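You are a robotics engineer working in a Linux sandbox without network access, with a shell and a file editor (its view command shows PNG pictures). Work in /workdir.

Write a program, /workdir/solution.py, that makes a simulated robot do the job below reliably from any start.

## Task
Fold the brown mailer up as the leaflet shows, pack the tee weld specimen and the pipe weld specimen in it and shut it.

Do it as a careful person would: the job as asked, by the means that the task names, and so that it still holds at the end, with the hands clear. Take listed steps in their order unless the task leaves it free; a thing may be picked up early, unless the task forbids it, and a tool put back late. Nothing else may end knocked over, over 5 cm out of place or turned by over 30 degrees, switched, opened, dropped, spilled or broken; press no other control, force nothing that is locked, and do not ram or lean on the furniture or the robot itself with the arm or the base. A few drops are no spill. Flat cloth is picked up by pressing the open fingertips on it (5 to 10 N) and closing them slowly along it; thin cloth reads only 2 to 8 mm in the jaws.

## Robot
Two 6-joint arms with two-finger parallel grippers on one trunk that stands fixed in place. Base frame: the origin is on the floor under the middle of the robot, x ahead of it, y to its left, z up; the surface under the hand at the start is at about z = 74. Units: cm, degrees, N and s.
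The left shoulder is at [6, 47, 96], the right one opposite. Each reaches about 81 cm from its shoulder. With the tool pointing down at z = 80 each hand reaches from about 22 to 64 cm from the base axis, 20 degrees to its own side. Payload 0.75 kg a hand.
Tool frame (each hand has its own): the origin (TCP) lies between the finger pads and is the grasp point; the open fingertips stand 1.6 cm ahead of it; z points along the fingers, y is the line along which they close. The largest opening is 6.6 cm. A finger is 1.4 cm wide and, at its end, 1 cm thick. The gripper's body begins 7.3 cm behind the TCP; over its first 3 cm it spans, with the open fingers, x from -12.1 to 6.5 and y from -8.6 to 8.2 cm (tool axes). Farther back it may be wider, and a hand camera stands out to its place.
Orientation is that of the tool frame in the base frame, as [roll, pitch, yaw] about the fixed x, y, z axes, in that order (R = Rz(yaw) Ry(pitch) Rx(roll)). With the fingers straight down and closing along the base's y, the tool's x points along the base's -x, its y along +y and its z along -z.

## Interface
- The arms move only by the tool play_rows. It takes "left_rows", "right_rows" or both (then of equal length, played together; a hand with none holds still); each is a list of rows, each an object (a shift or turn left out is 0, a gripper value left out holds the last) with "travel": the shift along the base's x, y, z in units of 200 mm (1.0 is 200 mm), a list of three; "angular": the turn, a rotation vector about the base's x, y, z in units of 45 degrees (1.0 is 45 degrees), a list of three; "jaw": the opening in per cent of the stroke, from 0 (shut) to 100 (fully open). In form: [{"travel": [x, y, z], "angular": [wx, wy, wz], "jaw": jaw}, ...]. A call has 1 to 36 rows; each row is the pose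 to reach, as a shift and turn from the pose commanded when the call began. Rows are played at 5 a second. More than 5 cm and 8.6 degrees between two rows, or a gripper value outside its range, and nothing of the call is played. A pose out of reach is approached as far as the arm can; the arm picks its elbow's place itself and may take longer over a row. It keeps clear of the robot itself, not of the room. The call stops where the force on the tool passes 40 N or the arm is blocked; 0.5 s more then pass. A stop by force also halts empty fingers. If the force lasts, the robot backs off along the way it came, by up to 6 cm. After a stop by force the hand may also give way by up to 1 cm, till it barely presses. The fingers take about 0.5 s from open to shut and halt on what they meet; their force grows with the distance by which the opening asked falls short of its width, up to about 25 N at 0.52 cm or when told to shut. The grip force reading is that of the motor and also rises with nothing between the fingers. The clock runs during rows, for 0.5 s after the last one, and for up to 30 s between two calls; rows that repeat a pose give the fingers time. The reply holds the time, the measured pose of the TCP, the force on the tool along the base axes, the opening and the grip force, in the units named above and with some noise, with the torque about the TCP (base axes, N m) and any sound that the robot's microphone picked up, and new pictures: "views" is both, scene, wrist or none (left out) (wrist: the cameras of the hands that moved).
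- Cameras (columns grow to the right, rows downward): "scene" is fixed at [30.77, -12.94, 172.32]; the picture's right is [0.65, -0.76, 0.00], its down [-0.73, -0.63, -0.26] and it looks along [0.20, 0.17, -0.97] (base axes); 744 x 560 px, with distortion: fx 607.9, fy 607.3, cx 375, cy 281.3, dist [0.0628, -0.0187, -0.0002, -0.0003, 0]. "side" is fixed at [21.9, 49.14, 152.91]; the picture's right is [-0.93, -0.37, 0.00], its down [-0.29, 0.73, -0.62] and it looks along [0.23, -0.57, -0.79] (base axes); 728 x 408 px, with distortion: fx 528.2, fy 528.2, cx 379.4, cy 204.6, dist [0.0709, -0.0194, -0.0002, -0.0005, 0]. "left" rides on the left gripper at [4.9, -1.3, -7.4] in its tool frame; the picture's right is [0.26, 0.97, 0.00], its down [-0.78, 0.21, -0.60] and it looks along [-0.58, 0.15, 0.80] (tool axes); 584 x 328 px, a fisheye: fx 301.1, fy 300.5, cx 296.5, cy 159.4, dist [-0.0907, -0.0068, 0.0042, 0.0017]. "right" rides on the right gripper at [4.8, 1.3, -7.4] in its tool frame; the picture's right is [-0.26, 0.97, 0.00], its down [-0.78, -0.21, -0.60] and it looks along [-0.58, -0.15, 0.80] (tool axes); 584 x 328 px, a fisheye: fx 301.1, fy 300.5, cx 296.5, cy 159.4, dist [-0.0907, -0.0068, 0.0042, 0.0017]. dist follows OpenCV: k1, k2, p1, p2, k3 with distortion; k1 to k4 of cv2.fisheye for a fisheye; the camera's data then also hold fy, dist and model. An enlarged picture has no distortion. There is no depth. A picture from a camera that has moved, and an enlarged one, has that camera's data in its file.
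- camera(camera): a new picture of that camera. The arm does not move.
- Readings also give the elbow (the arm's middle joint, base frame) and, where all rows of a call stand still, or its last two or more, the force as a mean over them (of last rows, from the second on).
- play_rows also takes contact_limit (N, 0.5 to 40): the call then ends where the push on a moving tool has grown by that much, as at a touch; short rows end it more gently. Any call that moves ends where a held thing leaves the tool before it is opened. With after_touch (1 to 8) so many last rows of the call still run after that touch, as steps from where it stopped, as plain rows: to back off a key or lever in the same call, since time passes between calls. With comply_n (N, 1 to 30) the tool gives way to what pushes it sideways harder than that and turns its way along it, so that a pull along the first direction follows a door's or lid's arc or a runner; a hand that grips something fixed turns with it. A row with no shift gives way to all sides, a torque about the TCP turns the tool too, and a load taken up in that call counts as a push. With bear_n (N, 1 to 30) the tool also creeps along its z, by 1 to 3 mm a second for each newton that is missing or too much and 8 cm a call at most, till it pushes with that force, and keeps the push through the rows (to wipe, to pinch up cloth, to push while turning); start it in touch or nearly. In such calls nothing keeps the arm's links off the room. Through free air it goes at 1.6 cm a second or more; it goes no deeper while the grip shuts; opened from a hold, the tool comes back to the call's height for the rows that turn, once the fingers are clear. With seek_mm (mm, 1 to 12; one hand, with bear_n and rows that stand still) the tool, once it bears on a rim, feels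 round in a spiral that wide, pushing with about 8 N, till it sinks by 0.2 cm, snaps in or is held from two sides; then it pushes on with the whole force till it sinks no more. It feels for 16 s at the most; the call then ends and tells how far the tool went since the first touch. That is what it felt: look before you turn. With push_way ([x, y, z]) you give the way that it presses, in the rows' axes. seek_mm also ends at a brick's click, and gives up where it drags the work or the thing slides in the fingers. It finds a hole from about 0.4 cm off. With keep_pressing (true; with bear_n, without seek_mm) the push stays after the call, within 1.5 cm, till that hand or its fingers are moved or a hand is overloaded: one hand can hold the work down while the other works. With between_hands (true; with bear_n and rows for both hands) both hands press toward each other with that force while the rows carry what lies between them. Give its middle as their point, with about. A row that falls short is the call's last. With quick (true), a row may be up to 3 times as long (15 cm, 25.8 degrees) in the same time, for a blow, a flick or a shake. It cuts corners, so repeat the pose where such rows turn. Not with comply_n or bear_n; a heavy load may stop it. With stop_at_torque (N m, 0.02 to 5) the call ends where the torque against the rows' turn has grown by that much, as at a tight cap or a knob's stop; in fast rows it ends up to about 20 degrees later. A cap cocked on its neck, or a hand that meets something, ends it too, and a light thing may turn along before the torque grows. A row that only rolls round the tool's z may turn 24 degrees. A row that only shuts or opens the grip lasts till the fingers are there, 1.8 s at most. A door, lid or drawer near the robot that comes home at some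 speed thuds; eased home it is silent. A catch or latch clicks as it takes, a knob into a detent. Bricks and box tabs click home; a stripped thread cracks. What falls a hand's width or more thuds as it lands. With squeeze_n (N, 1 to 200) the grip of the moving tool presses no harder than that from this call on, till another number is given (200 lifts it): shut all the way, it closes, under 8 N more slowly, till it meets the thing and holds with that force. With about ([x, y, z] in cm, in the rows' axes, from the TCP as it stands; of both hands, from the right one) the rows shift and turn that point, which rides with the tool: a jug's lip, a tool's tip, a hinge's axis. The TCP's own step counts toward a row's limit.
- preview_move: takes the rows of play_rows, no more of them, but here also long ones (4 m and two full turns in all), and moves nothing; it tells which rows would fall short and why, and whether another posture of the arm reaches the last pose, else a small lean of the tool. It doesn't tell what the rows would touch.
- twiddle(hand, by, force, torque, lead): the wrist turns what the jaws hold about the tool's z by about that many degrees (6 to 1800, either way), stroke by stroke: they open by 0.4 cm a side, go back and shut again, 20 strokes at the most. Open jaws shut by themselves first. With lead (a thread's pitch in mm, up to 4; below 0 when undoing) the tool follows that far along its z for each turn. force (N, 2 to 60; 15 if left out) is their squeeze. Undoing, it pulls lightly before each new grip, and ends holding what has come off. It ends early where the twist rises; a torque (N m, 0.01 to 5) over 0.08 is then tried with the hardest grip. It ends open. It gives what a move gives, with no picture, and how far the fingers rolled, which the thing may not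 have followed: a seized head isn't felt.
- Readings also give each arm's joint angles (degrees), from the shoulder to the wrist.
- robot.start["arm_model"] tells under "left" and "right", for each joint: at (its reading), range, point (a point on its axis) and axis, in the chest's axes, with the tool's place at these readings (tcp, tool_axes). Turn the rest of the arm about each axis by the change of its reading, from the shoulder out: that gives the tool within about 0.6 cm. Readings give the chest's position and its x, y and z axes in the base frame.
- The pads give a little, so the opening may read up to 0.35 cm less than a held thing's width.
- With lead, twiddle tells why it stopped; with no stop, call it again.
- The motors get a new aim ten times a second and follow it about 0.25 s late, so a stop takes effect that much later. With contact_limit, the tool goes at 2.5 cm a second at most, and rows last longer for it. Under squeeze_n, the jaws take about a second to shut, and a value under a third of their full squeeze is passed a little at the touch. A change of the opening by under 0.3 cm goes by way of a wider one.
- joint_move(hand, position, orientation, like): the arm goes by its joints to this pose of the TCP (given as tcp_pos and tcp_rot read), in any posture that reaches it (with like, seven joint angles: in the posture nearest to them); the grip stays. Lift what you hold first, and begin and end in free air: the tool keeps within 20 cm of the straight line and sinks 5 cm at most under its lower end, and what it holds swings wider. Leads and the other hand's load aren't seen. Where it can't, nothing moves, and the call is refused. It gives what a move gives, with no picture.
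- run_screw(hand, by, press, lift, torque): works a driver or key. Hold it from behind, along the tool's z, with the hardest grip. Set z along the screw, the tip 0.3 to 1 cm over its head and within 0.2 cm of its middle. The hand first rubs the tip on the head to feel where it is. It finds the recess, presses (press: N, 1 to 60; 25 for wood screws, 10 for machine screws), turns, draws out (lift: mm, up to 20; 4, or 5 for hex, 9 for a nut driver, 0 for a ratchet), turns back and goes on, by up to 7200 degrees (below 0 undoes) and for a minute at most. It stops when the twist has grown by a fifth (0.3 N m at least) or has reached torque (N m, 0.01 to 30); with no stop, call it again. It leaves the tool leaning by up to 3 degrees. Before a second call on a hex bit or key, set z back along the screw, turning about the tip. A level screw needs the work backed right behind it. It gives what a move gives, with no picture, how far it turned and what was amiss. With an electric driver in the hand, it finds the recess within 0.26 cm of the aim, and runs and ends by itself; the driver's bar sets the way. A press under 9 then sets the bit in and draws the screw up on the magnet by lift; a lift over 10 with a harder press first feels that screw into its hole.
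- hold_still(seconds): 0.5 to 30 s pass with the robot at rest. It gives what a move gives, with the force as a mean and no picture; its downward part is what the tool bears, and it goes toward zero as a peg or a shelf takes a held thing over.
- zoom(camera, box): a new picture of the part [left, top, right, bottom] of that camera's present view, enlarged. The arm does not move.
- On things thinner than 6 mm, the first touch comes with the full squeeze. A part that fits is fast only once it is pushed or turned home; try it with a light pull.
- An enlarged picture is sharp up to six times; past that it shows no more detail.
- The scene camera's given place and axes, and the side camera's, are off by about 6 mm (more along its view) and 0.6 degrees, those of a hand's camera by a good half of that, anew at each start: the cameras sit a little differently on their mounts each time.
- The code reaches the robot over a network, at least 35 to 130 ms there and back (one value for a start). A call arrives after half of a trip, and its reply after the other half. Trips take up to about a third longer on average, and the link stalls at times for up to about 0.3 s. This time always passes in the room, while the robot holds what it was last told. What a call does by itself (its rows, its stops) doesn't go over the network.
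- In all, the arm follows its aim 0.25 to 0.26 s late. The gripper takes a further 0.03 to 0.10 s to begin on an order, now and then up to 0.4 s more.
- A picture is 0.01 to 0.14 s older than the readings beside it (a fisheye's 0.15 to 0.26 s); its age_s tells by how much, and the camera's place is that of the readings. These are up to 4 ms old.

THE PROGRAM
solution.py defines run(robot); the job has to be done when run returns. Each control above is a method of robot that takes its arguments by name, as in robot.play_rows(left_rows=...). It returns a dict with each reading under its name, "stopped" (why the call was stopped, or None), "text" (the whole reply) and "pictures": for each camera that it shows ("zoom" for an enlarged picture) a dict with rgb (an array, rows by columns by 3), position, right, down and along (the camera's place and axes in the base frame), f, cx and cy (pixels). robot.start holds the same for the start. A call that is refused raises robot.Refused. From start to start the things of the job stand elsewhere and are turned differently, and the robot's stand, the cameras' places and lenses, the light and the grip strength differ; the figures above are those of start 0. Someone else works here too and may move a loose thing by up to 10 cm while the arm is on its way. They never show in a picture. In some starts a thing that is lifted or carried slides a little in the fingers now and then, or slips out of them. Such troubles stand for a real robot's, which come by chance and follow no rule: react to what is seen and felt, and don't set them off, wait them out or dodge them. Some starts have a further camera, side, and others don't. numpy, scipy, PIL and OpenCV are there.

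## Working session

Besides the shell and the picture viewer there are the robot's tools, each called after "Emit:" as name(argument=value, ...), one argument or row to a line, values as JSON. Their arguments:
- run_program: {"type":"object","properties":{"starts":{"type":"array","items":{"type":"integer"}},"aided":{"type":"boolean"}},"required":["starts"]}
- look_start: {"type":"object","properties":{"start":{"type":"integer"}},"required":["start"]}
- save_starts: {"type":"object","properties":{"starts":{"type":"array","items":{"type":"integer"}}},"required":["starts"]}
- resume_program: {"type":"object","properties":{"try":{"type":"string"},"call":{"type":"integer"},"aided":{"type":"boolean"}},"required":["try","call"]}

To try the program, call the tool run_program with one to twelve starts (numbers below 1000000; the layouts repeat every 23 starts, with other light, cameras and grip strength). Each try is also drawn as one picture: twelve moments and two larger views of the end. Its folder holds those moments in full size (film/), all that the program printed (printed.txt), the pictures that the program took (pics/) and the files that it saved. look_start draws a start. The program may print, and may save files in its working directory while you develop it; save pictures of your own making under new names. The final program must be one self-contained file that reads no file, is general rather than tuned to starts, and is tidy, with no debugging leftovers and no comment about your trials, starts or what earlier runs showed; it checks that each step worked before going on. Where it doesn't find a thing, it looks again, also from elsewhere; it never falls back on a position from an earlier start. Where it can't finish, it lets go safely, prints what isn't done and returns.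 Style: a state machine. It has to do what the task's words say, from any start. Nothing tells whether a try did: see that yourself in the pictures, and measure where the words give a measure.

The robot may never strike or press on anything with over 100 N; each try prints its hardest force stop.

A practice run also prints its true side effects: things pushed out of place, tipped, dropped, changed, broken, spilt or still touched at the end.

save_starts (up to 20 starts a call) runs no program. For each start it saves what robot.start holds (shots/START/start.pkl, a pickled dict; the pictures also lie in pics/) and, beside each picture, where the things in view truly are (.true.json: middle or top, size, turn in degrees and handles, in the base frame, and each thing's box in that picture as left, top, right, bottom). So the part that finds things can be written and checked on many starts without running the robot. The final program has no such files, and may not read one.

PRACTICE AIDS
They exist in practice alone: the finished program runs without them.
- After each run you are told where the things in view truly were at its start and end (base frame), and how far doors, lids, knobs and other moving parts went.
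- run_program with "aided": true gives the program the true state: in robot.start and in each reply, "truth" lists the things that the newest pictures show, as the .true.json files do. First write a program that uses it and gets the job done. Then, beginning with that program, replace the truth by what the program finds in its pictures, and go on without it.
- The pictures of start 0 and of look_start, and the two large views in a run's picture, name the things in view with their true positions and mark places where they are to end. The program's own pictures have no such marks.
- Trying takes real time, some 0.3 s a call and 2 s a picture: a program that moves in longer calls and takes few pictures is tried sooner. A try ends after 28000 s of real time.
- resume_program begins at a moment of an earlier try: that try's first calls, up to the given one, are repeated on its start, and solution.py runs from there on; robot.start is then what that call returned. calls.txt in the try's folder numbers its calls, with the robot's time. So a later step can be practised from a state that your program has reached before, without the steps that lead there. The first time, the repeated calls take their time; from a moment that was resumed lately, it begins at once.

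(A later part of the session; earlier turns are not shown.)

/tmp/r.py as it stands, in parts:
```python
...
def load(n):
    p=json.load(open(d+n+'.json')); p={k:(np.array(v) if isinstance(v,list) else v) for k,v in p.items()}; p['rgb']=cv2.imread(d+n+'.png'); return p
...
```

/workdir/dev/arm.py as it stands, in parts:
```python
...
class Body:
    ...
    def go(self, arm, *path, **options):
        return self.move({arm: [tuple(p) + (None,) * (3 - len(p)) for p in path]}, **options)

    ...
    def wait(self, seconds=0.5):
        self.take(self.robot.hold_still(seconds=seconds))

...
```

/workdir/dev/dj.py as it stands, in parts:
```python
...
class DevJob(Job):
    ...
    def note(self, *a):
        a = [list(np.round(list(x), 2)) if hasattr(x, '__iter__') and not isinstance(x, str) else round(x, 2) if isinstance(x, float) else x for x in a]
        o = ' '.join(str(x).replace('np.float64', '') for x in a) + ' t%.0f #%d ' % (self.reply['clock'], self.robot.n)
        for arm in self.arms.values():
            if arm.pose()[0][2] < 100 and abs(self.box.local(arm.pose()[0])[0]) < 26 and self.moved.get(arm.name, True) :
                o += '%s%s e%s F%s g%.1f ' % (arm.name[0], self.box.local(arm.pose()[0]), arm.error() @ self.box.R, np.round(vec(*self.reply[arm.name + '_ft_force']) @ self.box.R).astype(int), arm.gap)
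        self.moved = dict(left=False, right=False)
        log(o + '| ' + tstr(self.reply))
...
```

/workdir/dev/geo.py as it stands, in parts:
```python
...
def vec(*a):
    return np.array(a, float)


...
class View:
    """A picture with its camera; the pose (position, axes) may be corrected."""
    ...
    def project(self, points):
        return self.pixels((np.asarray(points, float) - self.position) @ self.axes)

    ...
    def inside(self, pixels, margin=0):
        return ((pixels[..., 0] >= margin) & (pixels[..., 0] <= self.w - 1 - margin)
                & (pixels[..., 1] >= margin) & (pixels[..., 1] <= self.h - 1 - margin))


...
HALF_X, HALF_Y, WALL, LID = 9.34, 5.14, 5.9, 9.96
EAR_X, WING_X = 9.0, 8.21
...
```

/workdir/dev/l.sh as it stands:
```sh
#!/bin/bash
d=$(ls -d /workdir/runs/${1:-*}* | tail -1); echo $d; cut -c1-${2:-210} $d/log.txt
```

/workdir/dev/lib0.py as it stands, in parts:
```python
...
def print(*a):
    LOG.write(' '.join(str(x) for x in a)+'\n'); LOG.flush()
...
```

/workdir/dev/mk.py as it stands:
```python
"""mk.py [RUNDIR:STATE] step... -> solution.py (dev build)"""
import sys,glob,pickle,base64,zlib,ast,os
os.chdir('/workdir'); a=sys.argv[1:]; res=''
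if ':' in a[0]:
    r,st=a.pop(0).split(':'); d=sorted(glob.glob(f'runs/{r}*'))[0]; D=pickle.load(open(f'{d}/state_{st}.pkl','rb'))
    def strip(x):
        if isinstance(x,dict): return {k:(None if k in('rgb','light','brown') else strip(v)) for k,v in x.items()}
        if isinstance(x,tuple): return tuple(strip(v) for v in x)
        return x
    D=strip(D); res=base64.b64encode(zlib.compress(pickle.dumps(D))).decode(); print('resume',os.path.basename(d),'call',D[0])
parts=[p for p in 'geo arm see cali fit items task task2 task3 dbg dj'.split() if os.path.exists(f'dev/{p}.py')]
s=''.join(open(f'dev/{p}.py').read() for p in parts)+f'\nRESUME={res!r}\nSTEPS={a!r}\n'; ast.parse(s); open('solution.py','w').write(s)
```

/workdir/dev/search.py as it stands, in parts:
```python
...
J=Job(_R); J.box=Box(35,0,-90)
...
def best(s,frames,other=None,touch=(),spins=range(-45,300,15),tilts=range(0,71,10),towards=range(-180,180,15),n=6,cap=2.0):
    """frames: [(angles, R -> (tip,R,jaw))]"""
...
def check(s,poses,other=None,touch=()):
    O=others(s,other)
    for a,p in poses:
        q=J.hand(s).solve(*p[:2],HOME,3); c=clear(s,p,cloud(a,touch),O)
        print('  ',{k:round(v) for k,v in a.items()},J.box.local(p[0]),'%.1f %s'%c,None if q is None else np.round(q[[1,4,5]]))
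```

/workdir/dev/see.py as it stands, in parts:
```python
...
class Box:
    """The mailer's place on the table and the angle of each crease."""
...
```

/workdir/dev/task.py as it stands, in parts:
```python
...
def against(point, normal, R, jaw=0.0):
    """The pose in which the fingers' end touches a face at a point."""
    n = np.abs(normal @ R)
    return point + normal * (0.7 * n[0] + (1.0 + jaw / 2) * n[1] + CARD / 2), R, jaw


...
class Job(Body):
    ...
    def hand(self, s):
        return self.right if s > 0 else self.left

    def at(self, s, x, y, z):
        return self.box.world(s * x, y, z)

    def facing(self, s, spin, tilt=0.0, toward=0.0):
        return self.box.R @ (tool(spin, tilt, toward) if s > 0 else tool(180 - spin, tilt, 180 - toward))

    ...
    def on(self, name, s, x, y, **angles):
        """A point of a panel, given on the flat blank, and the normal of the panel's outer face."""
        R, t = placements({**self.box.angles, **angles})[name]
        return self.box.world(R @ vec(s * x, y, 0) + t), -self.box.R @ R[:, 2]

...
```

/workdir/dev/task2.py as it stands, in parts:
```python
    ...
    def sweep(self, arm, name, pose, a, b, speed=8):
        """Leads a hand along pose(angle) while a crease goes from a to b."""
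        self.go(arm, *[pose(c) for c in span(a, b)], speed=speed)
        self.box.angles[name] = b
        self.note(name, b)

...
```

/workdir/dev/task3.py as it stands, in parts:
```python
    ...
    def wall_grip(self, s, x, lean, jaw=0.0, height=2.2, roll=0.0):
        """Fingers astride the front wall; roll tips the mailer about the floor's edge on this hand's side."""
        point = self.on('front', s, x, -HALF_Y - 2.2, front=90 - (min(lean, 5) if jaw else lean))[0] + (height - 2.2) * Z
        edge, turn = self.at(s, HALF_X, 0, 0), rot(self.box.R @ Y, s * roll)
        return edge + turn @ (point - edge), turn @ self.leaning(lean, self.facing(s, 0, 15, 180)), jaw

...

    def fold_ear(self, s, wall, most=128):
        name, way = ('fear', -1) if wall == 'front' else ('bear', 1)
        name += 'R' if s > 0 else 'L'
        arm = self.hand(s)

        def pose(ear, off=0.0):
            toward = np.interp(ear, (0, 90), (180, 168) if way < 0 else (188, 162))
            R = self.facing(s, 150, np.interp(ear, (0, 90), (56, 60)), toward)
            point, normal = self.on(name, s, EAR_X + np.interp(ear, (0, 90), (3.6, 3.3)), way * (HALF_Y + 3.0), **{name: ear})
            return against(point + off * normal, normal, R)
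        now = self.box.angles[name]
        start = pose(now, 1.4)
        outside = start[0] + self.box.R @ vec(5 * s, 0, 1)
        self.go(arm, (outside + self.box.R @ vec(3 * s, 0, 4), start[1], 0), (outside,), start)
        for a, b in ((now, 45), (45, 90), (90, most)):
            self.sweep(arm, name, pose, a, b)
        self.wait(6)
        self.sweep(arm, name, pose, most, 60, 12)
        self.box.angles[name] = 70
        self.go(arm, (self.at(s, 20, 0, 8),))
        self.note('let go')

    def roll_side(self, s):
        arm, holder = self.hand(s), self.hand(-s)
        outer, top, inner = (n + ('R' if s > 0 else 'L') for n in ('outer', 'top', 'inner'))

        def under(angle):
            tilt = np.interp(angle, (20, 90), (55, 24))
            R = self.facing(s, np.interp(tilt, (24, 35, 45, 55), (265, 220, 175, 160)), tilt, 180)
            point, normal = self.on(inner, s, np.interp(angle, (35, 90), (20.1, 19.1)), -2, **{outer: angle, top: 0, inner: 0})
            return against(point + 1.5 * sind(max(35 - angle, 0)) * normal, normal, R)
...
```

```bash
cd /workdir && python3 - <<'E'
import re
s=open('dev/task3.py').read()
a=s.index("    def fold_ear"); b=s.index("    def roll_side")
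s=s[:a]+'''    def fold_ear(self, s, wall, most=156, dwell=6):
        name, way = ('fear', -1) if wall == 'front' else ('bear', 1)
        name += 'R' if s > 0 else 'L'
        arm = self.hand(s)

        def pose(ear, off=0.0):
            toward = np.interp(ear, (0, 90), (180, 172) if way < 0 else (188, 162))
            R = self.facing(s, 155, np.interp(ear, (0, 90), (56, 60)), toward)
            radius = np.interp(ear, (0, 90, 120), (4.1, 3.1, 2.8))
            point, normal = self.on(name, s, EAR_X + radius, way * (HALF_Y + 2.3), **{name: ear, wall: 86})
            return against(point + off * normal, normal, R)
        now = self.box.angles[name]
        start = pose(now, 1.4)
        outside = start[0] + self.box.R @ vec(5 * s, 0, 1)
        self.go(arm, (outside + self.box.R @ vec(3 * s, 0, 4), start[1], 0), (outside,), start)
        for a, b in ((now, 45), (45, 90), (90, 125), (125, most)):
            self.sweep(arm, name, pose, a, b)
        self.wait(dwell)
        self.note('held')
        self.sweep(arm, name, pose, most, 115, 10)
        self.sweep(arm, name, pose, 115, 75, 10)
        self.box.angles[name] = 85
        self.go(arm, (self.at(s, 20, 0, 8),))
        self.note('let go')

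'''+s[b:]
open('dev/task3.py','w').write(s)
E
python3 dev/mk.py 034:hold_wall_-1_-2.6 "fold_ear(1,'back')" "fold_ear(1,'front')" 'leave_wall(-1,-2.6)' look 'hold_wall(1,-2.6)' "fold_ear(-1,'back')" "fold_ear(-1,'front')" 'leave_wall(1,-2.6)' look && python3 dev/mock.py 14; tail -5 w/mock/log.txt | cut -c1-200
```

```text
resume 034_start14 call 178
calls 230 pictures 6 time 104

fold_ear(1,'back'): l.root/front -0.0#179(0.1); l.tip/front -0.0#179(0.1); r.bulky/wingR 0.2#183(1.0); r.rail/fearR 0.5#183(1.0); 
fold_ear(1,'front'): l.root/front -0.0#188(0.1); l.tip/front -0.0#188(0.1); 
hold_wall(1,-2.6): r.root/front -0.0#206(0.4); r.tip/front -0.0#206(0.4); 
fold_ear(-1,'back'): r.root/front -0.0#207(0.1); r.tip/front -0.0#207(0.1); l.bulky/wingL 0.3#211(1.0); l.rail/fearL 0.5#211(1.0); 
fold_ear(-1,'front'): r.root/front -0.0#216(0.1); r.tip/front -0.0#216(0.1); 
== done fold_ear_-1_'front' call 224 t 95.50000000000001
wall left t98 #225 r[-2.6  -5.33 14.14] e[ 0. -0. -0.] F[0 0 0] g4.0 | (36.5, -0.2, 74.1, -88.0, 0) 
== done leave_wall_1_-2.6 call 225 t 97.80000000000001
LOOK #230 (36.5, -0.2, 74.1, -88.0, 0) front=86 back=88 fearR=85 bearR=85 wingR=3 fearL=85 bearL=85
== done look call 230 t 104.00000000000001
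```

```bash
cd /workdir && cat > w/s1.py <<'E'
exec(open('/workdir/dev/search.py').read())
J.box=Box(36.5,0,-90); J.box.angles.update(front=86,back=86)
hold=J.wall_grip(-1,-2.6,4)
def Q(name,way,ear):
    def f(R):
        r=np.interp(ear,(0,90,120),(4.1,3.1,2.8))
        p,n=J.on(name,1,EAR_X+r,way*(HALF_Y+2.3),**{name:ear}); return against(p,n,R)
    return ({name:ear},f)
for other in (0,85):
  J.box.angles.update(fearR=other,bearR=0); print('back, front ear',other)
  best(1,[Q('bearR',1,e) for e in (90,125,158)],hold,('bearR',),spins=range(120,230,10),tilts=(45,50,55,60,65),towards=range(150,190,6),n=6,cap=3)
  J.box.angles.update(bearR=other,fearR=0); print('front, back ear',other)
  best(1,[Q('fearR',-1,e) for e in (90,125,158)],hold,('fearR',),spins=range(120,230,10),tilts=(45,50,55,60,65),towards=range(150,200,6),n=6,cap=3)
E
time python3 w/s1.py
```

```text
back, front ear 0
  0.6 rai/fearR@2 spin 150 tilt 50 toward 150 q2 36 q5 24 q6 -165
  0.6 rai/fearR@2 spin 150 tilt 55 toward 156 q2 38 q5 33 q6 -158
  0.4 rai/wingR@2 spin 160 tilt 55 toward 162 q2 38 q5 35 q6 -157
  0.4 rai/wingR@2 spin 170 tilt 60 toward 168 q2 41 q5 43 q6 -161
  0.4 fis/table@2 spin 170 tilt 65 toward 168 q2 44 q5 50 q6 -166
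  0.4 bul/wingR@2 spin 170 tilt 65 toward 174 q2 45 q5 52 q6 -155
front, back ear 0
  1.1 roo/front@2 spin 170 tilt 60 toward 180 q2 40 q5 49 q6 -148
  1.1 tip/other@2 spin 170 tilt 60 toward 186 q2 41 q5 51 q6 -138
  1.0 tip/other@2 spin 160 tilt 60 toward 186 q2 41 q5 51 q6 -128
  1.0 bul/wingR@0 spin 160 tilt 65 toward 186 q2 44 q5 56 q6 -132
  0.9 bul/other@2 spin 160 tilt 55 toward 180 q2 37 q5 42 q6 -133
  0.9 bul/other@2 spin 170 tilt 55 toward 180 q2 37 q5 42 q6 -142
back, front ear 85
  1.0 rai/wingR@2 spin 160 tilt 60 toward 162 q2 41 q5 42 q6 -162
  0.9 roo/fearR@2 spin 150 tilt 60 toward 156 q2 40 q5 41 q6 -163
  0.7 bul/wingR@2 spin 150 tilt 55 toward 156 q2 38 q5 33 q6 -158
  0.6 rai/wingR@2 spin 160 tilt 55 toward 156 q2 38 q5 33 q6 -168
  0.5 roo/fearR@2 spin 150 tilt 50 toward 150 q2 36 q5 24 q6 -165
  0.5 roo/fearR@2 spin 150 tilt 55 toward 150 q2 37 q5 32 q6 -170
front, back ear 85
  1.1 roo/front@2 spin 170 tilt 60 toward 180 q2 40 q5 49 q6 -148
  1.1 tip/other@2 spin 170 tilt 60 toward 186 q2 41 q5 51 q6 -138
  1.1 tip/front@2 spin 170 tilt 60 toward 192 q2 42 q5 53 q6 -128
  1.0 tip/other@2 spin 160 tilt 60 toward 186 q2 41 q5 51 q6 -128
  1.0 bul/wingR@0 spin 160 tilt 65 toward 186 q2 44 q5 56 q6 -132
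  0.9 bul/other@2 spin 160 tilt 55 toward 180 q2 37 q5 42 q6 -133
real	0m21.363s
user	0m19.890s
sys	0m0.137s
```

```bash
cd /workdir && python3 - <<'E'
s=open('dev/task3.py').read()
s=s.replace('''            toward = np.interp(ear, (0, 90), (180, 172) if way < 0 else (188, 162))
            R = self.facing(s, 155, np.interp(ear, (0, 90), (56, 60)), toward)
''','''            last = vec(170, 60, 180) if way < 0 else vec(160, 60, 162)
            first = vec(150, 56, 180) if way < 0 else vec(150, 56, 188)
            R = self.facing(s, *first + (last - first) * np.clip(ear / 90, 0, 1))
''')
open('dev/task3.py','w').write(s)
E
python3 dev/mk.py 034:hold_wall_-1_-2.6 "fold_ear(1,'front')" "fold_ear(1,'back')"  'leave_wall(-1,-2.6)' look 'hold_wall(1,-2.6)' "fold_ear(-1,'front')" "fold_ear(-1,'back')" 'leave_wall(1,-2.6)' look 'hold_wall(1,5.5)' 'roll_side(-1)' && python3 dev/mock.py 14; tail -2 w/mock/log.txt | cut -c1-200
```

```text
resume 034_start14 call 178
calls 249 pictures 6 time 148

fold_ear(1,'front'): l.root/front -0.0#179(0.1); l.tip/front -0.0#179(0.1); 
fold_ear(1,'back'): l.root/front -0.0#188(0.1); l.tip/front -0.0#188(0.1); 
hold_wall(1,-2.6): r.root/front -0.0#206(0.4); r.tip/front -0.0#206(0.4); 
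fold_ear(-1,'front'): r.root/front -0.0#207(0.1); r.tip/front -0.0#207(0.1); 
fold_ear(-1,'back'): r.root/front -0.0#216(0.1); r.tip/front -0.0#216(0.1); 
hold_wall(1,5.5): r.root/front -0.0#234(0.4); r.tip/front -0.0#234(0.4); 
roll_side(-1): r.q5/ 13.7#236(1.0); r.root/fearR 0.4#236(1.0); r.tip/front -0.6#238(1.0); r.root/front -0.6#243(0.2); l.rail/r.fish 1.4#246(0.9); l.tip/innerL -0.5#248(0.2); l.root/outerL -0.4#248(0.4); l.root/topL -0.4#248(0.4); l.root/innerL -0.5#248(0.4); l.root/fearL -0.0#248(0.4); l.tip/outerL -0.4#248(0.4); l.tip/fearL -0.0#248(0.4); 
let go t148 #249 l[-8.99 -3.11  8.85] e[-0. -0. -0.] F[0 0 0] g2.5 | (36.5, -0.2, 74.1, -88.0, 0) 
== done roll_side_-1 call 249 t 147.9
```

Emit:
resume_program(
  try="034_start14",
  call=178,
  aided=true,
)

```text
start 14: the program ran to its end; ended at 504 s after 73 calls; force stops 0; side effects: lab box front is still touched; picture: runs/040_start14/film.png
truly, at the start (base frame, cm): brown mailer middle [36.5, -0.2, 74.1], turned -88.0 degrees; tee weld specimen middle [54.1, -17.2, 74.8], turned -37.0 degrees; brown mailer inside top [36.9, -0.1, 74.3], turned -88.0 degrees; pipe weld specimen middle [53.1, 17.1, 74.8], turned 166.0 degrees; brown mailer left outer wall middle [36.0, 12.1, 74.1], turned to -0.0 degrees (shut 90.0, open 0.0); brown mailer left wall top middle [35.9, 15.4, 74.1], turned to -0.0 degrees (shut 90.0, open 0.0); brown mailer left back ear middle [44.0, 11.4, 74.1], turned to 0.0 degrees (shut 90.0, open 0.0); brown mailer left inner wall middle [35.8, 18.6, 74.1], turned to -0.0 degrees (shut 90.0, open 0.0); brown mailer left front ear middle [28.1, 10.8, 74.1], turned to -0.0 degrees (shut 90.0, open 0.0); brown mailer left lid wing middle [52.2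, 10.8, 74.1], turned to 0.0 degrees (shut 90.0, open 0.0); brown mailer back wall middle [44.6, 0.2, 74.1], turned to -0.0 degrees (shut 90.0, open 0.0); brown mailer front wall middle [28.5, -0.5, 74.1], turned to -0.0 degrees (shut 90.0, open 0.0); brown mailer right front ear middle [29.0, -11.7, 74.1], turned to -0.0 degrees (shut 90.0, open 0.0); brown mailer right wall top middle [37.1, -15.7, 74.1], turned to -0.0 degrees (shut 90.0, open 0.0); brown mailer right inner wall middle [37.3, -18.9, 74.1], turned to -0.0 degrees (shut 90.0, open 0.0); brown mailer lid middle [52.6, 0.5, 74.1], turned to -0.0 degrees (shut 90.0, open 0.0)
truly, at the end (base frame, cm): brown mailer middle [36.9, 0.1, 74.2], turned -91.0 degrees; tee weld specimen middle [54.1, -17.2, 74.8], turned -37.0 degrees; brown mailer inside top [37.3, 0.1, 74.3], turned -91.0 degrees; pipe weld specimen middle [53.1, 17.1, 74.8], turned 166.0 degrees; brown mailer right front ear middle [33.9, -8.8, 76.9], turned to 90.2 degrees (shut 90.0, open 0.0); brown mailer left wall top middle [37.2, 9.1, 80.1], turned to 80.5 degrees (shut 90.0, open 0.0); brown mailer front wall middle [31.8, 0.2, 77.1], turned to 90.3 degrees (shut 90.0, open 0.0); brown mailer left front ear middle [34.3, 9.2, 76.9], turned to 89.5 degrees (shut 90.0, open 0.0); brown mailer left inner wall middle [37.1, 8.7, 77.3], turned to 98.7 degrees (shut 90.0, open 0.0); brown mailer left outer wall middle [37.2, 9.4, 77.1], turned to 89.6 degrees (shut 90.0, open 0.0); brown mailer right outer wall middle [36.7, -12.2, 74.2], turned to 0.8 degrees (shut 90.0, open 0.0); brown mailer right back ear middle [40.0, -9.2, 77.2], turned to 84.8 degrees (shut 90.0, open 0.0); brown mailer left back ear middle [40.4, 9.0, 77.2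], turned to 89.4 degrees (shut 90.0, open 0.0); brown mailer left lid wing middle [43.5, 10.3, 85.0], turned to 0.4 degrees (shut 90.0, open 0.0); brown mailer right wall top middle [36.6, -15.5, 74.2], turned to 0.8 degrees (shut 90.0, open 0.0); brown mailer back wall middle [42.4, -0.1, 77.1], turned to 83.4 degrees (shut 90.0, open 0.0)
truly, parts that move: brown mailer left outer wall turns from 90 (shut) to 0 (open) degrees: -0 at the start, -0.1 to 90.4 on the way, 89.6 at the end; brown mailer left wall top turns from 90 (shut) to 0 (open) degrees: -0 at the start, -0.9 to 83.3 on the way, 80.5 at the end; brown mailer left back ear turns from 90 (shut) to 0 (open) degrees: 0 at the start, -8.7 to 142.2 on the way, 89.4 at the end; brown mailer left inner wall turns from 90 (shut) to 0 (open) degrees: -0 at the start, -0 to 99.7 on the way, 98.7 at the end; brown mailer left front ear turns from 90 (shut) to 0 (open) degrees: -0 at the start, -0.9 to 146.8 on the way, 89.5 at the end; brown mailer left lid wing turns from 90 (shut) to 0 (open) degrees: 0 at the start, 0 to 0.5 on the way, 0.4 at the end; brown mailer back wall turns from 90 (shut) to 0 (open) degrees: -0 at the start, -0 to 90.4 on the way, 83.4 at the end; brown mailer front wall turns from 90 (shut) to 0 (open) degrees: -0 at the start, -0 to 90.3 on the way, 90.3 at the end
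```

```bash
cd /workdir && dev/l.sh "" 230 | grep -v "^== done"
```

```text
/workdir/runs/040_start14
fearR 45 t342 #180 r[12.5  -3.87  2.51] e[ 0.17 -0.32 -0.06] F[ 5 -7  6] g0.0 | (36.8, 0.6, 74.2, -89.0, 0) front=86 back=84 fearR=30 bearR=-9 wingR=3 bearL=-9
fearR 90 t344 #181 r[ 9.84 -2.16  2.67] e[0.25 0.05 0.01] F[ 6 -5  5] g0.0 | (36.8, 0.5, 74.2, -89.0, 0) front=86 back=84 fearR=82 bearR=-9 wingR=3 bearL=-9
fearR 125 t346 #182 r[ 8.48 -2.29  2.62] e[ 0.3   0.17 -0.02] F[ 7 -6  6] g0.0 | (36.8, 0.5, 74.2, -89.0, 0) front=86 back=84 fearR=118 bearR=-9 wingR=3 bearL=-9
fearR 156 t347 #183 r[ 7.26 -2.92  2.51] e[ 0.37  0.26 -0.09] F[ 6 -4  5] g0.0 | (36.8, 0.5, 74.2, -89.0, 0) front=86 back=84 fearR=153 bearR=-9 wingR=3 bearL=-9
held t354 #184 | (36.8, 0.5, 74.2, -89.0, 0) front=86 back=84 fearR=153 bearR=-9 wingR=3 bearL=-9
fearR 115 t356 #185 r[ 8.52 -2.11  2.75] e[-0.08  0.24  0.1 ] F[ -5   6 -10] g0.0 | (36.6, 0.3, 74.2, -90.0, 0) front=86 back=83 fearR=116 bearR=-9 wingR=3 bearL=-9
fearR 75 t358 #186 r[10.34 -2.21  2.7 ] e[-0.16  0.12  0.05] F[ -4   6 -10] g0.0 | (36.6, 0.3, 74.2, -90.0, 0) front=86 back=83 fearR=90 bearR=-9 wingR=3 bearL=-9
let go t359 #187 r[19.8   0.16  8.17] e[-0.2   0.16  0.17] F[-2  8 -8] g0.0 | (36.6, 0.3, 74.2, -90.0, 0) front=86 back=83 fearR=90 bearR=-9 wingR=3 bearL=-9
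bearR 45 t364 #189 r[12.53  4.    2.62] e[0.23 0.48 0.05] F[ -2   9 -10] g0.0 | (36.5, 0.2, 74.2, -90.0, 0) front=86 back=89 fearR=90 bearR=37 wingR=3 bearL=-9
bearR 90 t366 #190 r[9.98 2.59 2.75] e[0.18 0.38 0.09] F[ -4   6 -10] g0.0 | (36.5, 0.2, 74.1, -90.0, 0) front=86 back=90 fearR=90 bearR=90 wingR=3 bearL=-9
bearR 125 t367 #191 r[8.39 2.82 2.58] e[ 0.38  0.23 -0.06] F[ 8 -6  6] g0.0 | (36.5, 0.2, 74.1, -90.0, 0) front=86 back=90 fearR=90 bearR=121 wingR=3 bearL=-9
bearR 156 t369 #192 r[7.21 3.32 2.53] e[ 0.32  0.15 -0.06] F[ 7 -6  6] g0.0 | (36.6, 0.3, 74.1, -90.0, 0) front=86 back=82 fearR=90 bearR=145 wingR=3 bearL=-9
held t375 #193 | (36.6, 0.3, 74.1, -90.0, 0) front=86 back=82 fearR=90 bearR=145 wingR=3 bearL=-9
bearR 115 t377 #194 r[8.11 2.47 2.71] e[-0.21 -0.01  0.07] F[ -6   6 -11] g0.0 | (36.6, 0.3, 74.1, -90.0, 0) front=86 back=79 fearR=90 bearR=115 wingR=3 bearL=-9
bearR 75 t379 #195 r[10.82  2.31  2.54] e[ 0.05 -0.09 -0.11] F[ 3 -5  4] g0.0 | (36.6, 0.3, 74.1, -90.0, 0) front=86 back=79 fearR=90 bearR=85 wingR=3 bearL=-9
let go t380 #196 r[19.89  0.21  8.13] e[-0.11  0.21  0.13] F[-3  7 -8] g0.0 | (36.6, 0.3, 74.1, -90.0, 0) front=86 back=79 fearR=90 bearR=85 wingR=3 bearL=-9
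wall left t383 #197 l[ 2.68 -5.35 14.02] e[ 0.08 -0.02 -0.12] F[12  5 -4] g4.0 | (36.6, 0.3, 74.1, -90.0, 0) front=85 back=79 fearR=90 bearR=85 wingR=3
LOOK #202 (36.6, 0.3, 74.1, -90.0, 0) front=85 back=79 fearR=90 bearR=85 wingR=3 bearL=-9
wall held t401 #206 l[-21.96  -4.75  19.08] e[ 0.04 -0.05  0.08] F[ 3  4 -1] g6.5 r[-2.6  -5.31  2.31] e[-0.   -0.02 -0.03] F[ 9 -5  1] g0.3 | (36.5, 0.3, 74.2, -90.0, 0) front=86 back=79 fearR=90 bearR=85 bearL=-9
fearL 45 t407 #208 l[-12.45  -3.75   2.42] e[-0.12 -0.2  -0.14] F[-3 -5  4] g0.0 | (37.0, -0.1, 74.2, -91.0, 0) front=86 back=79 fearR=90 bearR=85 fearL=28 bearL=-9
fearL 90 t409 #209 l[-9.92 -1.97  2.55] e[-0.34  0.24 -0.11] F[-5 -4  7] g0.0 | (36.9, 0.0, 74.2, -91.0, 0) front=86 back=79 fearR=90 bearR=85 fearL=76 bearL=-9
fearL 125 t410 #210 l[-8.65 -2.14  2.51] e[-0.46  0.32 -0.13] F[-6 -4  3] g0.0 | (36.8, 0.1, 74.2, -91.0, 0) front=86 back=79 fearR=90 bearR=85 fearL=104 bearL=-9
fearL 156 t412 #211 l[-7.28 -2.83  2.46] e[-0.39  0.35 -0.14] F[-6 -4  6] g0.0 | (36.8, 0.1, 74.2, -91.0, 0) front=86 back=79 fearR=90 bearR=85 fearL=145 bearL=-9
held t418 #212 | (36.8, 0.1, 74.2, -91.0, 0) front=86 back=79 fearR=90 bearR=85 fearL=147 bearL=-9
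fearL 115 t420 #213 l[-8.5  -2.16  2.67] e[0.1  0.19 0.02] F[ 5  7 -9] g0.0 | (36.6, 0.2, 74.1, -90.0, 0) front=86 back=79 fearR=90 bearR=85 fearL=110 bearL=-9
fearL 75 t422 #214 l[-10.34  -2.25   2.59] e[ 0.16  0.07 -0.07] F[ 4  5 -9] g0.0 | (36.6, 0.2, 74.1, -90.0, 0) front=86 back=79 fearR=90 bearR=85 fearL=86 bearL=-9
let go t423 #215 l[-20.07   0.22   7.92] e[-0.07  0.22 -0.08] F[ 3  7 -7] g0.0 | (36.6, 0.2, 74.1, -90.0, 0) front=86 back=79 fearR=90 bearR=85 fearL=86 bearL=-9
bearL 45 t428 #217 l[-12.59   3.97   2.62] e[-0.29  0.45  0.05] F[ 2  9 -9] g0.0 | (36.6, 0.3, 74.1, -90.0, 0) front=86 back=86 fearR=90 bearR=85 fearL=86 bearL=34
bearL 90 t430 #218 l[-9.88  2.54  2.8 ] e[-0.08  0.34  0.14] F[ 2  6 -6] g0.0 | (36.6, 0.3, 74.1, -90.0, 0) front=86 back=86 fearR=90 bearR=85 fearL=86 bearL=85
bearL 125 t432 #219 l[-8.21  2.76  2.56] e[-0.21  0.17 -0.07] F[-6 -6  5] g0.0 | (36.6, 0.2, 74.1, -90.0, 0) front=86 back=87 fearR=90 bearR=85 fearL=86 bearL=112
bearL 156 t433 #220 l[-7.27  3.48  2.57] e[-0.38  0.31 -0.02] F[-8 -6  5] g0.0 | (36.7, 0.1, 74.1, -91.0, 0) front=86 back=85 fearR=90 bearR=85 fearL=86 bearL=140
held t440 #221 | (36.7, 0.1, 74.1, -91.0, 0) front=86 back=85 fearR=90 bearR=85 fearL=86 bearL=142
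bearL 115 t441 #222 l[-8.2   2.54  2.67] e[0.13 0.07 0.03] F[ 5  6 -9] g0.0 | (36.7, 0.1, 74.1, -91.0, 0) front=86 back=84 fearR=90 bearR=85 fearL=86 bearL=107
bearL 75 t443 #223 l[-10.78   2.28   2.56] e[-0.01 -0.12 -0.08] F[-3 -5  3] g0.0 | (36.7, 0.1, 74.1, -91.0, 0) front=86 back=84 fearR=90 bearR=85 fearL=86 bearL=83
let go t444 #224 l[-19.87   0.28   8.11] e[0.13 0.28 0.11] F[ 3  6 -8] g0.0 | (36.7, 0.2, 74.2, -91.0, 0) front=86 back=84 fearR=90 bearR=85 fearL=86 bearL=83
wall left t447 #225 r[-2.64 -5.35 14.06] e[-0.04 -0.02 -0.08] F[-12   5  -4] g4.0 | (36.7, 0.2, 74.1, -91.0, 0) front=85 back=84 fearR=90 wingR=3 fearL=86 bearL=83
LOOK #230 (36.7, 0.2, 74.1, -91.0, 0) front=85 back=84 fearR=90 bearR=85 wingR=3 fearL=86 bearL=83
wall held t468 #236 l[-21.84  -4.69  19.53] e[0.17 0.29 0.53] F[ 0  2 -3] g6.6 r[ 5.72 -5.36  2.21] e[ 0.22 -0.06 -0.14] F[ 5 -4  2] g0.3 | (36.6, 0.2, 74.2, -91.0, 0) front=86 back=84 fearR=90 bearR=85 wingR=3 fearL=86 bearL=83
lifted t472 #238 l[-24.16  -2.08   1.5 ] e[ 0.02 -0.08  0.02] F[-1 -6  6] g0.0 r[ 5.93 -5.53  2.87] e[-0.03 -0.01 -0.08] F[-10   6  -6] g0.3 | (36.6, 0.2, 75.8, -91.0, 10) front=80 back=83 fearR=90 bearR=85 wingR=3 outerR=9
lowered t475 #240 l[-20.19  -2.1    1.25] e[-0.02 -0.1   0.07] F[-2 -4  4] g0.0 r[ 5.72 -5.69  2.23] e[ 0.22 -0.09 -0.08] F[ 9 -4  3] g0.3 | (36.7, 0.1, 74.2, -92.0, 1) front=78 back=83 fearR=90 bearR=85 fearL=86 bearL=83 outerL=9
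outerL 35 t477 #241 l[-18.82  -2.06   5.38] e[-0.09 -0.06 -0.12] F[-1 -1 -8] g0.0 | (36.6, 0.2, 74.2, -92.0, 1) front=78 back=83 fearR=90 bearR=85 fearL=86 bearL=83 outerL=26 topL=8 innerL=6
outerL 60 t480 #242 l[-15.85  -1.87   8.4 ] e[-0.28  0.13 -0.05] F[-1  1 -6] g0.0 | (36.6, 0.2, 74.2, -91.0, 0) front=78 back=83 fearR=90 bearR=85 fearL=86 bearL=83 outerL=50 topL=8 innerL=7
outerL 75 t482 #243 l[-13.49  -1.7    9.52] e[-0.27  0.3   0.03] F[-7 -6  2] g0.0 | (36.6, 0.3, 74.2, -91.0, 0) front=78 back=83 fearR=90 bearR=85 fearL=86 bearL=84 outerL=66 topL=8 innerL=7
outerL 90 t484 #244 l[-10.65  -1.63  10.02] e[-0.2   0.37  0.11] F[-9 -7  1] g0.0 | (36.6, 0.3, 74.2, -91.0, 1) front=79 back=82 fearR=90 bearR=85 fearL=88 bearL=88 outerL=83 topL=7 innerL=6
upright t486 #245 r[ 5.65 -5.23  2.19] e[ 0.15 -0.09 -0.16] F[ 8 -6  3] g0.3 | (36.5, 0.3, 74.2, -90.0, 0) front=90 back=82 fearR=90 bearR=85 fearL=89 bearL=88 outerL=84 topL=6 innerL=5
roll 45 t490 #246 l[-9.19 -1.61  8.69] e[0.1  0.31 0.25] F[-4 -2  6] g3.5 | (36.6, 0.2, 74.1, -91.0, 0) front=90 back=82 fearR=90 bearR=85 fearL=90 bearL=90 outerL=90 topL=27 innerL=13
roll 85 t493 #247 l[-8.18 -1.62  6.7 ] e[0.11 0.28 0.28] F[-8 -5  3] g4.9 | (36.6, 0.2, 74.1, -91.0, 0) front=90 back=82 fearR=90 bearR=85 fearL=90 bearL=90 outerL=90 topL=64 innerL=11
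roll 172 t498 #248 l[-8.28 -1.84  1.93] e[0.42 0.16 0.68] F[ 1  0 13] g2.0 | (36.8, 0.2, 74.1, -91.0, 0) front=90 back=84 fearR=90 bearR=85 fearL=90 bearL=90 outerL=90 topL=83 innerL=81
   sound #249 heard: click []
home t500 #249 l[-8.77 -1.59  1.61] e[0.21 0.41 0.68] F[-2 -1 12] g1.0 | (36.9, 0.0, 74.1, -91.0, 0) front=90 back=83 fearR=90 bearR=85 fearL=90 bearL=89 outerL=90 topL=81 innerL=100
pinched t502 #250 l[-8.77 -1.58  1.6 ] e[0.21 0.42 0.67] F[ 2  3 14] g0.9 | (36.9, 0.0, 74.2, -91.0, 0) front=90 back=83 fearR=90 bearR=85 fearL=90 bearL=89 outerL=90 topL=81 innerL=100
let go t504 #251 l[-8.86 -2.96  8.84] e[ 0.12  0.16 -0.01] F[ 1  1 -6] g2.5 | (36.9, 0.1, 74.2, -91.0, 0) front=90 back=83 fearR=90 bearR=85 fearL=90 bearL=89 outerL=90 topL=80 innerL=99
```

```bash
cd /workdir
cat > w/s2.py <<'E'
import json,numpy as np
for st in range(23):
    T=json.load(open(f'/workdir/shots/{st}/pics/000_scene.true.json'))['things']
    o=''
    for key in ('tee weld specimen','pipe weld specimen','brown mailer'):
        t=[t for t in T if t['name']==key]
        if not t: o+=' | %s -'%key[:4]; continue
        t=t[0]; c=t['centre']; sh=(6,-47) if key[0]=='t' else (6,47)
        o+=' | %s %5.1f %5.1f yaw %4d'%(key[:4],c[0],c[1],t['yaw'])+(' d%.0f'%np.hypot(c[0]-sh[0],c[1]-sh[1]) if key[0]!='b' else '')
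    print(st,o)
print([t for t in T if 'specimen' in t['name']])
E
python3 w/s2.py
```

```text
0  | tee   47.6 -25.2 yaw  -33 d47 | pipe  61.1  22.3 yaw   99 d60 | brow  35.8   0.3 yaw  -89
1  | tee   42.5 -25.8 yaw  -11 d42 | pipe  40.9  13.0 yaw  -50 d49 | brow  26.6  -9.0 yaw  -60
2  | tee   41.7 -25.7 yaw  108 d42 | pipe  51.2  15.7 yaw  -28 d55 | brow  29.4  -6.2 yaw  -89
3  | tee   44.4 -31.8 yaw  138 d41 | pipe  51.6  13.6 yaw   30 d57 | brow  29.4  -3.3 yaw  -72
4  | tee   51.6 -22.1 yaw   96 d52 | pipe  53.9  25.4 yaw   24 d53 | brow  33.4  -2.2 yaw  -75
5  | tee   63.0 -19.3 yaw -164 d63 | pipe  54.4  22.1 yaw  105 d54 | brow  39.0  -1.8 yaw  -52
6  | tee   37.4 -36.9 yaw  137 d33 | pipe  59.8  18.1 yaw   57 d61 | brow  35.2  -5.2 yaw -116
7  | tee   52.3 -32.7 yaw  -21 d48 | pipe  52.1  21.7 yaw  -51 d53 | brow  37.6 -12.5 yaw -103
8  | tee   40.0 -31.9 yaw   20 d37 | pipe  69.5  18.9 yaw    9 d69 | brow  38.0  -0.8 yaw -160
9  | tee   52.4 -40.0 yaw -166 d47 | pipe  43.7  13.5 yaw  -90 d50 | brow  32.7 -14.4 yaw  -78
10  | tee   39.0 -12.1 yaw  169 d48 | pipe  48.9  44.9 yaw  128 d43 | brow  29.5   7.2 yaw  -91
11  | tee   48.9 -28.1 yaw   68 d47 | pipe  54.2  16.6 yaw -142 d57 | brow  35.3 -15.4 yaw  -72
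12  | tee   51.5 -25.3 yaw -125 d50 | pipe  52.1  17.7 yaw  140 d55 | brow  28.7   0.8 yaw  -61
13  | tee   36.3 -38.5 yaw  -56 d31 | pipe  54.8  16.4 yaw  127 d58 | brow  28.5 -14.4 yaw  -96
14  | tee   54.1 -17.2 yaw  -37 d57 | pipe  53.1  17.1 yaw  166 d56 | brow  36.5  -0.2 yaw  -88
15  | tee   32.2 -30.2 yaw   70 d31 | pipe  53.8  36.4 yaw -165 d49 | brow  29.4  -0.1 yaw -125
16  | tee   47.8 -19.8 yaw  165 d50 | pipe  54.7  38.2 yaw   22 d49 | brow  31.3   6.4 yaw -100
17  | tee   46.1 -19.8 yaw    8 d48 | pipe  53.6  18.7 yaw -102 d55 | brow  32.0   1.5 yaw  -92
18  | tee   63.3 -26.2 yaw -124 d61 | pipe  61.0  14.7 yaw -105 d64 | brow  37.6  -4.7 yaw -118
19  | tee   57.7 -27.1 yaw  175 d55 | pipe  58.2  26.0 yaw  164 d56 | brow  30.4  -4.3 yaw  -79
20  | tee   50.9 -30.0 yaw  -18 d48 | pipe  54.5  23.5 yaw  116 d54 | brow  33.4  -0.6 yaw  -79
21  | tee   52.8 -26.3 yaw  -75 d51 | pipe  49.8  17.4 yaw   12 d53 | brow  35.1 -12.9 yaw  -73
22  | tee   58.5 -15.7 yaw  -97 d61 | pipe  57.7  33.8 yaw  127 d53 | brow  33.3   7.0 yaw  -60
[{'name': 'tee weld specimen', 'centre': [58.5, -15.7, 74.8], 'size': [5.0, 4.2, 1.6], 'yaw': -97.0, 'tilt': 0, 'foot_top_z': [74.0, 75.6], 'box': [503, 265, 530, 292]}, {'name': 'pipe weld specimen', 'centre': [57.7, 33.8, 74.8], 'size': [4.2, 4.2, 1.6], 'yaw': 127.0, 'tilt': 0, 'foot_top_z': [74.0, 75.6], 'box': [281, 157, 304, 180]}]
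```

```bash
cd /workdir && python3 - <<'E'
import pickle,glob,cv2,numpy as np
exec(open('dev/geo.py').read())
ims=[]
for f in sorted(glob.glob('runs/040*/look*.pkl'))[-1:]:
    r=pickle.load(open(f,'rb'))
    for v in r['views']:
        V=View.__new__(View); V.__dict__=v
        for key in ('tee','pipe'):
            c=V.project(np.array(r['latest'][key][:3]))
            if V.inside(c,10):
                k=int(5*V.f[0]/np.linalg.norm(V.position-r['latest'][key][:3]))
                p=cv2.getRectSubPix(V.rgb,(2*k,2*k),tuple(map(float,c))); ims.append(cv2.resize(p,(250,250),interpolation=cv2.INTER_CUBIC))
    a=np.vstack([x['rgb'] for x in r['views'][:2]]); b=r['views'][2]['rgb']; b=cv2.resize(b,(int(b.shape[1]*a.shape[0]/b.shape[0]),a.shape[0]))
    top=np.hstack([a,b])
low=np.hstack(ims); low=np.pad(low,((0,0),(0,max(0,top.shape[1]-low.shape[1])),(0,0)))[:,:top.shape[1]]
cv2.imwrite('w/a.png',np.vstack([top,low])[...,::-1])
E
```

```text
(no output)
```

View /workdir/w/a.png

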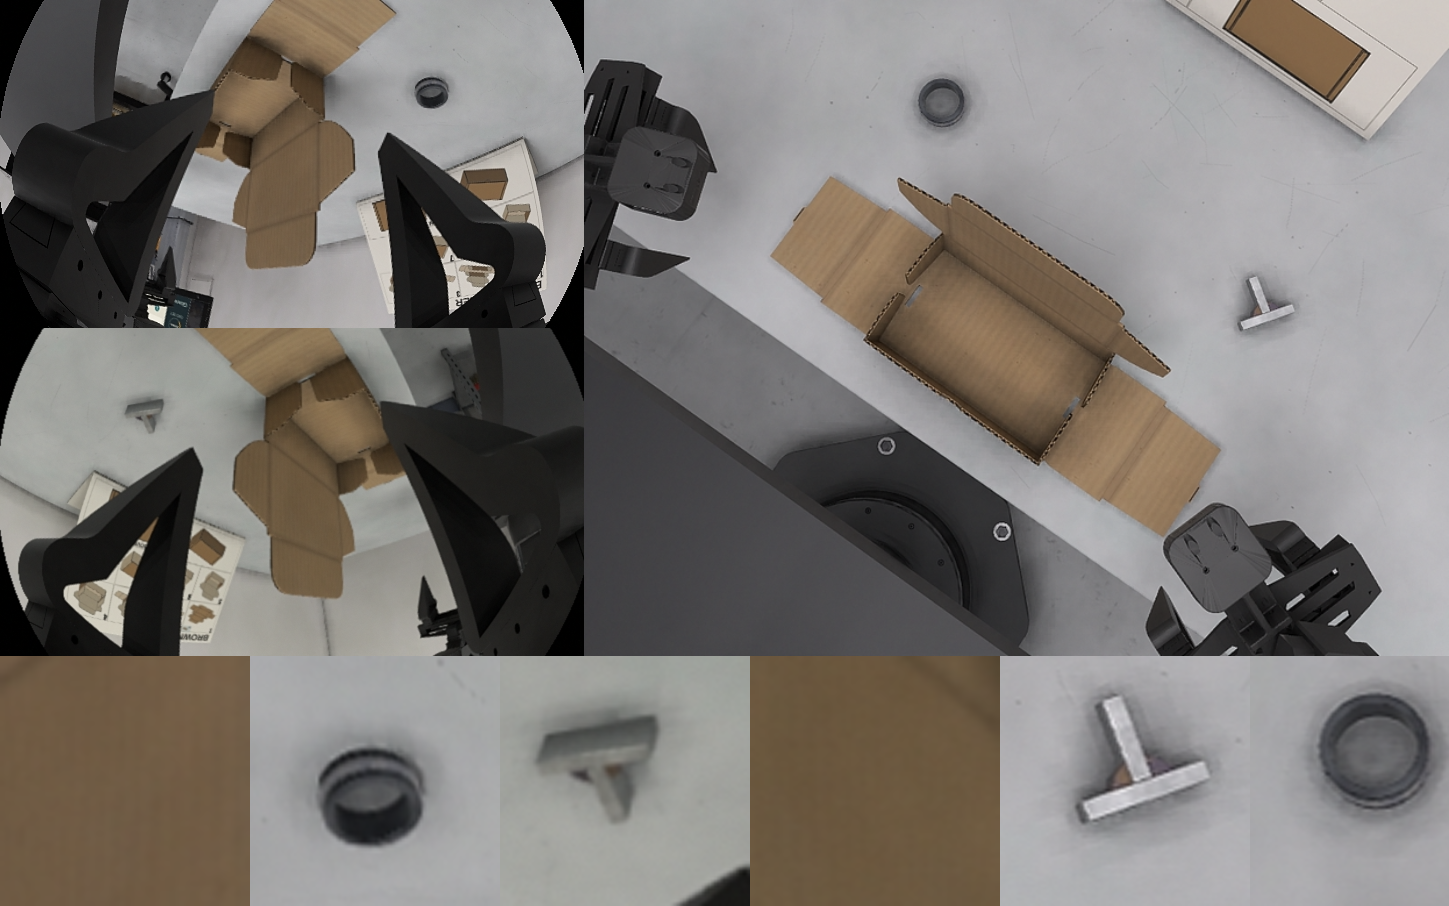

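```bash
cd /workdir && cat > w/s1.py <<'E'
exec(open('/workdir/dev/search.py').read())
J.box=Box(36.5,0,-90); J.box.angles.update(front=88,back=88,**{n+h:90 for n in('fear','bear','outer','top','inner') for h in 'RL'})
print(J.left.low,J.left.high)
def lidgrip(s,x,tilt=8,up=0,jaw=0.3):
    return J.on('lid',s,x,18.6+up)[0],J.facing(s,0,tilt,180),jaw
check(-1,[({},lidgrip(-1,2,8,u,j)) for u,j in((0,.3),(0,4),(9.5,5))],None,('lid','tuck'))
check(-1,[({'wingL':92},lidgrip(-1,2,8,u,j)) for u,j in((0,.3),(0,4),(9.5,5))],None,('lid','tuck'))
hold=lidgrip(-1,2)
def Q(w):
    def f(R):
        r=np.interp(w,(0,90,120),(4.3,3.4,3.2))
        p,n=J.on('wingR',1,WING_X+r,17,wingR=w); return against(p,n,R)
    return ({'wingR':w},f)
for fr in((0,30,60),(90,125,160)):
    print(fr); best(1,[Q(e) for e in fr],hold,('wingR',),spins=range(120,250,15),tilts=(45,55,65,75),towards=range(150,200,8),n=6,cap=3)
J.box.angles.update(wingR=92,wingL=92)
print('worker')
def W(lid,t,r):
    def f(R):
        p,n=J.on('tuck',1,2.5,21+r,lid=lid,tuck=t); return against(p,n,R)
    return ({'lid':lid,'tuck':t},f)
best(1,[W(0,0,4),W(40,8,4),W(86,14,4),W(86,45,4),W(86,80,3.5)],None,('tuck',),spins=range(0,360,30),tilts=(0,10,20,30),towards=range(-180,180,30),n=8,cap=3)
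print('phase 2')
best(1,[W(50,45,4),W(55,80,3.6),W(55,106,3.2),W(68,104,3.0)],None,('tuck',),spins=range(0,360,30),tilts=(0,10,20,30),towards=range(-180,180,30),n=8,cap=3)
print('backstop')
def B(lid):
    def f(R):
        p,n=J.on('back',-1,3.5,HALF_Y+4.3); return against(p,n,R)
    return ({'lid':lid},f)
work=W(0,0,4)[1](J.facing(1,0,10,180))
best(-1,[B(-3),B(50)],work,('back',),spins=range(0,360,15),tilts=(30,40,50,60),towards=range(180,270,12),n=8,cap=3)
E
time python3 w/s1.py
```

```text
[-175. -104.    2. -175. -105. -175.] [175.  70. 178. 175. 126. 175.]
   {} [-2.   5.6 13.6] 0.9 roo/tuck [ 46.  77. 138.]
   {} [-2.   5.6 13.6] 1.0 rai/tuck [ 46.  77. 138.]
   {} [-2.   5.9 23.1] 5.4 tip/tuck [ 49.  98. 140.]
   {'wingL': 92} [-2.   5.6 13.6] 0.9 roo/tuck [ 46.  77. 138.]
   {'wingL': 92} [-2.   5.6 13.6] 1.0 rai/tuck [ 46.  77. 138.]
   {'wingL': 92} [-2.   5.9 23.1] 5.4 tip/tuck [ 49.  98. 140.]
(0, 30, 60)
  3.0 tip/wingR@0 spin 120 tilt 75 toward 166 q2 33 q5 59 q6 -108
  3.0 roo/wingR@0 spin 135 tilt 75 toward 166 q2 33 q5 59 q6 -123
  3.0 tip/lid@2 spin 225 tilt 75 toward 166 q2 33 q5 59 q6 146
  3.0 tip/wingR@0 spin 120 tilt 75 toward 174 q2 35 q5 62 q6 -95
  3.0 tip/lid@2 spin 135 tilt 75 toward 174 q2 35 q5 62 q6 -110
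  2.9 tip/lid@2 spin 135 tilt 45 toward 198 q2 34 q5 58 q6 -48
(90, 125, 160)
  1.4 tip/lid@2 spin 150 tilt 55 toward 150 q2 22 q5 18 q6 -153
  1.4 tip/lid@2 spin 165 tilt 55 toward 150 q2 23 q5 18 q6 -168
  1.4 tip/lid@2 spin 225 tilt 55 toward 150 q2 23 q5 18 q6 132
  1.4 tip/lid@2 spin 150 tilt 55 toward 158 q2 23 q5 23 q6 -132
  1.4 tip/lid@2 spin 165 tilt 55 toward 158 q2 23 q5 23 q6 -147
  1.4 roo/lid@2 spin 165 tilt 55 toward 166 q2 25 q5 30 q6 -131
worker
  0.8 tip/front@4 spin 150 tilt 10 toward 90 q2 48 q5 54 q6 -8
  0.8 tip/front@4 spin 90 tilt 20 toward 150 q2 32 q5 28 q6 47
  0.7 tip/front@4 spin 0 tilt 10 toward 90 q2 47 q5 54 q6 142
  0.7 tip/front@4 spin 30 tilt 10 toward 90 q2 48 q5 54 q6 112
  0.7 tip/front@4 spin 60 tilt 10 toward 90 q2 47 q5 54 q6 82
  0.7 tip/front@4 spin 90 tilt 10 toward 90 q2 46 q5 54 q6 53
  0.7 tip/front@4 spin 120 tilt 10 toward 90 q2 47 q5 54 q6 22
  0.7 tip/front@4 spin 180 tilt 10 toward 90 q2 47 q5 54 q6 -38
phase 2
  1.5 tip/front@3 spin 90 tilt 20 toward 90 q2 36 q5 54 q6 78
  1.5 roo/lid@3 spin 180 tilt 20 toward 90 q2 35 q5 54 q6 -12
  1.5 tip/front@3 spin 60 tilt 30 toward 90 q2 35 q5 52 q6 120
  1.5 tip/front@3 spin 120 tilt 30 toward 90 q2 35 q5 52 q6 60
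  1.4 rai/trunk@3 spin 180 tilt 30 toward 90 q2 35 q5 52 q6 -0
  1.4 tip/front@3 spin 150 tilt 30 toward 120 q2 28 q5 30 q6 30
  1.4 tip/front@3 spin 330 tilt 30 toward 120 q2 28 q5 30 q6 -150
  1.3 roo/lid@3 spin 0 tilt 20 toward 60 q2 42 q5 69 q6 165
backstop
  1.0 fis/lid@0 spin 90 tilt 60 toward 216 q2 63 q5 80 q6 7
  1.0 rai/wingL@0 spin 180 tilt 60 toward 216 q2 64 q5 80 q6 -82
  0.9 roo/bearL@0 spin 90 tilt 60 toward 204 q2 56 q5 67 q6 -9
  0.9 roo/lid@0 spin 180 tilt 60 toward 204 q2 56 q5 67 q6 -98
  0.9 tip/lid@0 spin 195 tilt 60 toward 216 q2 64 q5 80 q6 -97
  0.8 tip/lid@0 spin 105 tilt 60 toward 216 q2 63 q5 79 q6 -8
  0.7 bul/table@0 spin 30 tilt 50 toward 216 q2 60 q5 75 q6 73
  0.7 bul/table@0 spin 45 tilt 50 toward 216 q2 60 q5 75 q6 58
real	0m40.028s
user	0m37.898s
sys	0m0.321s
```

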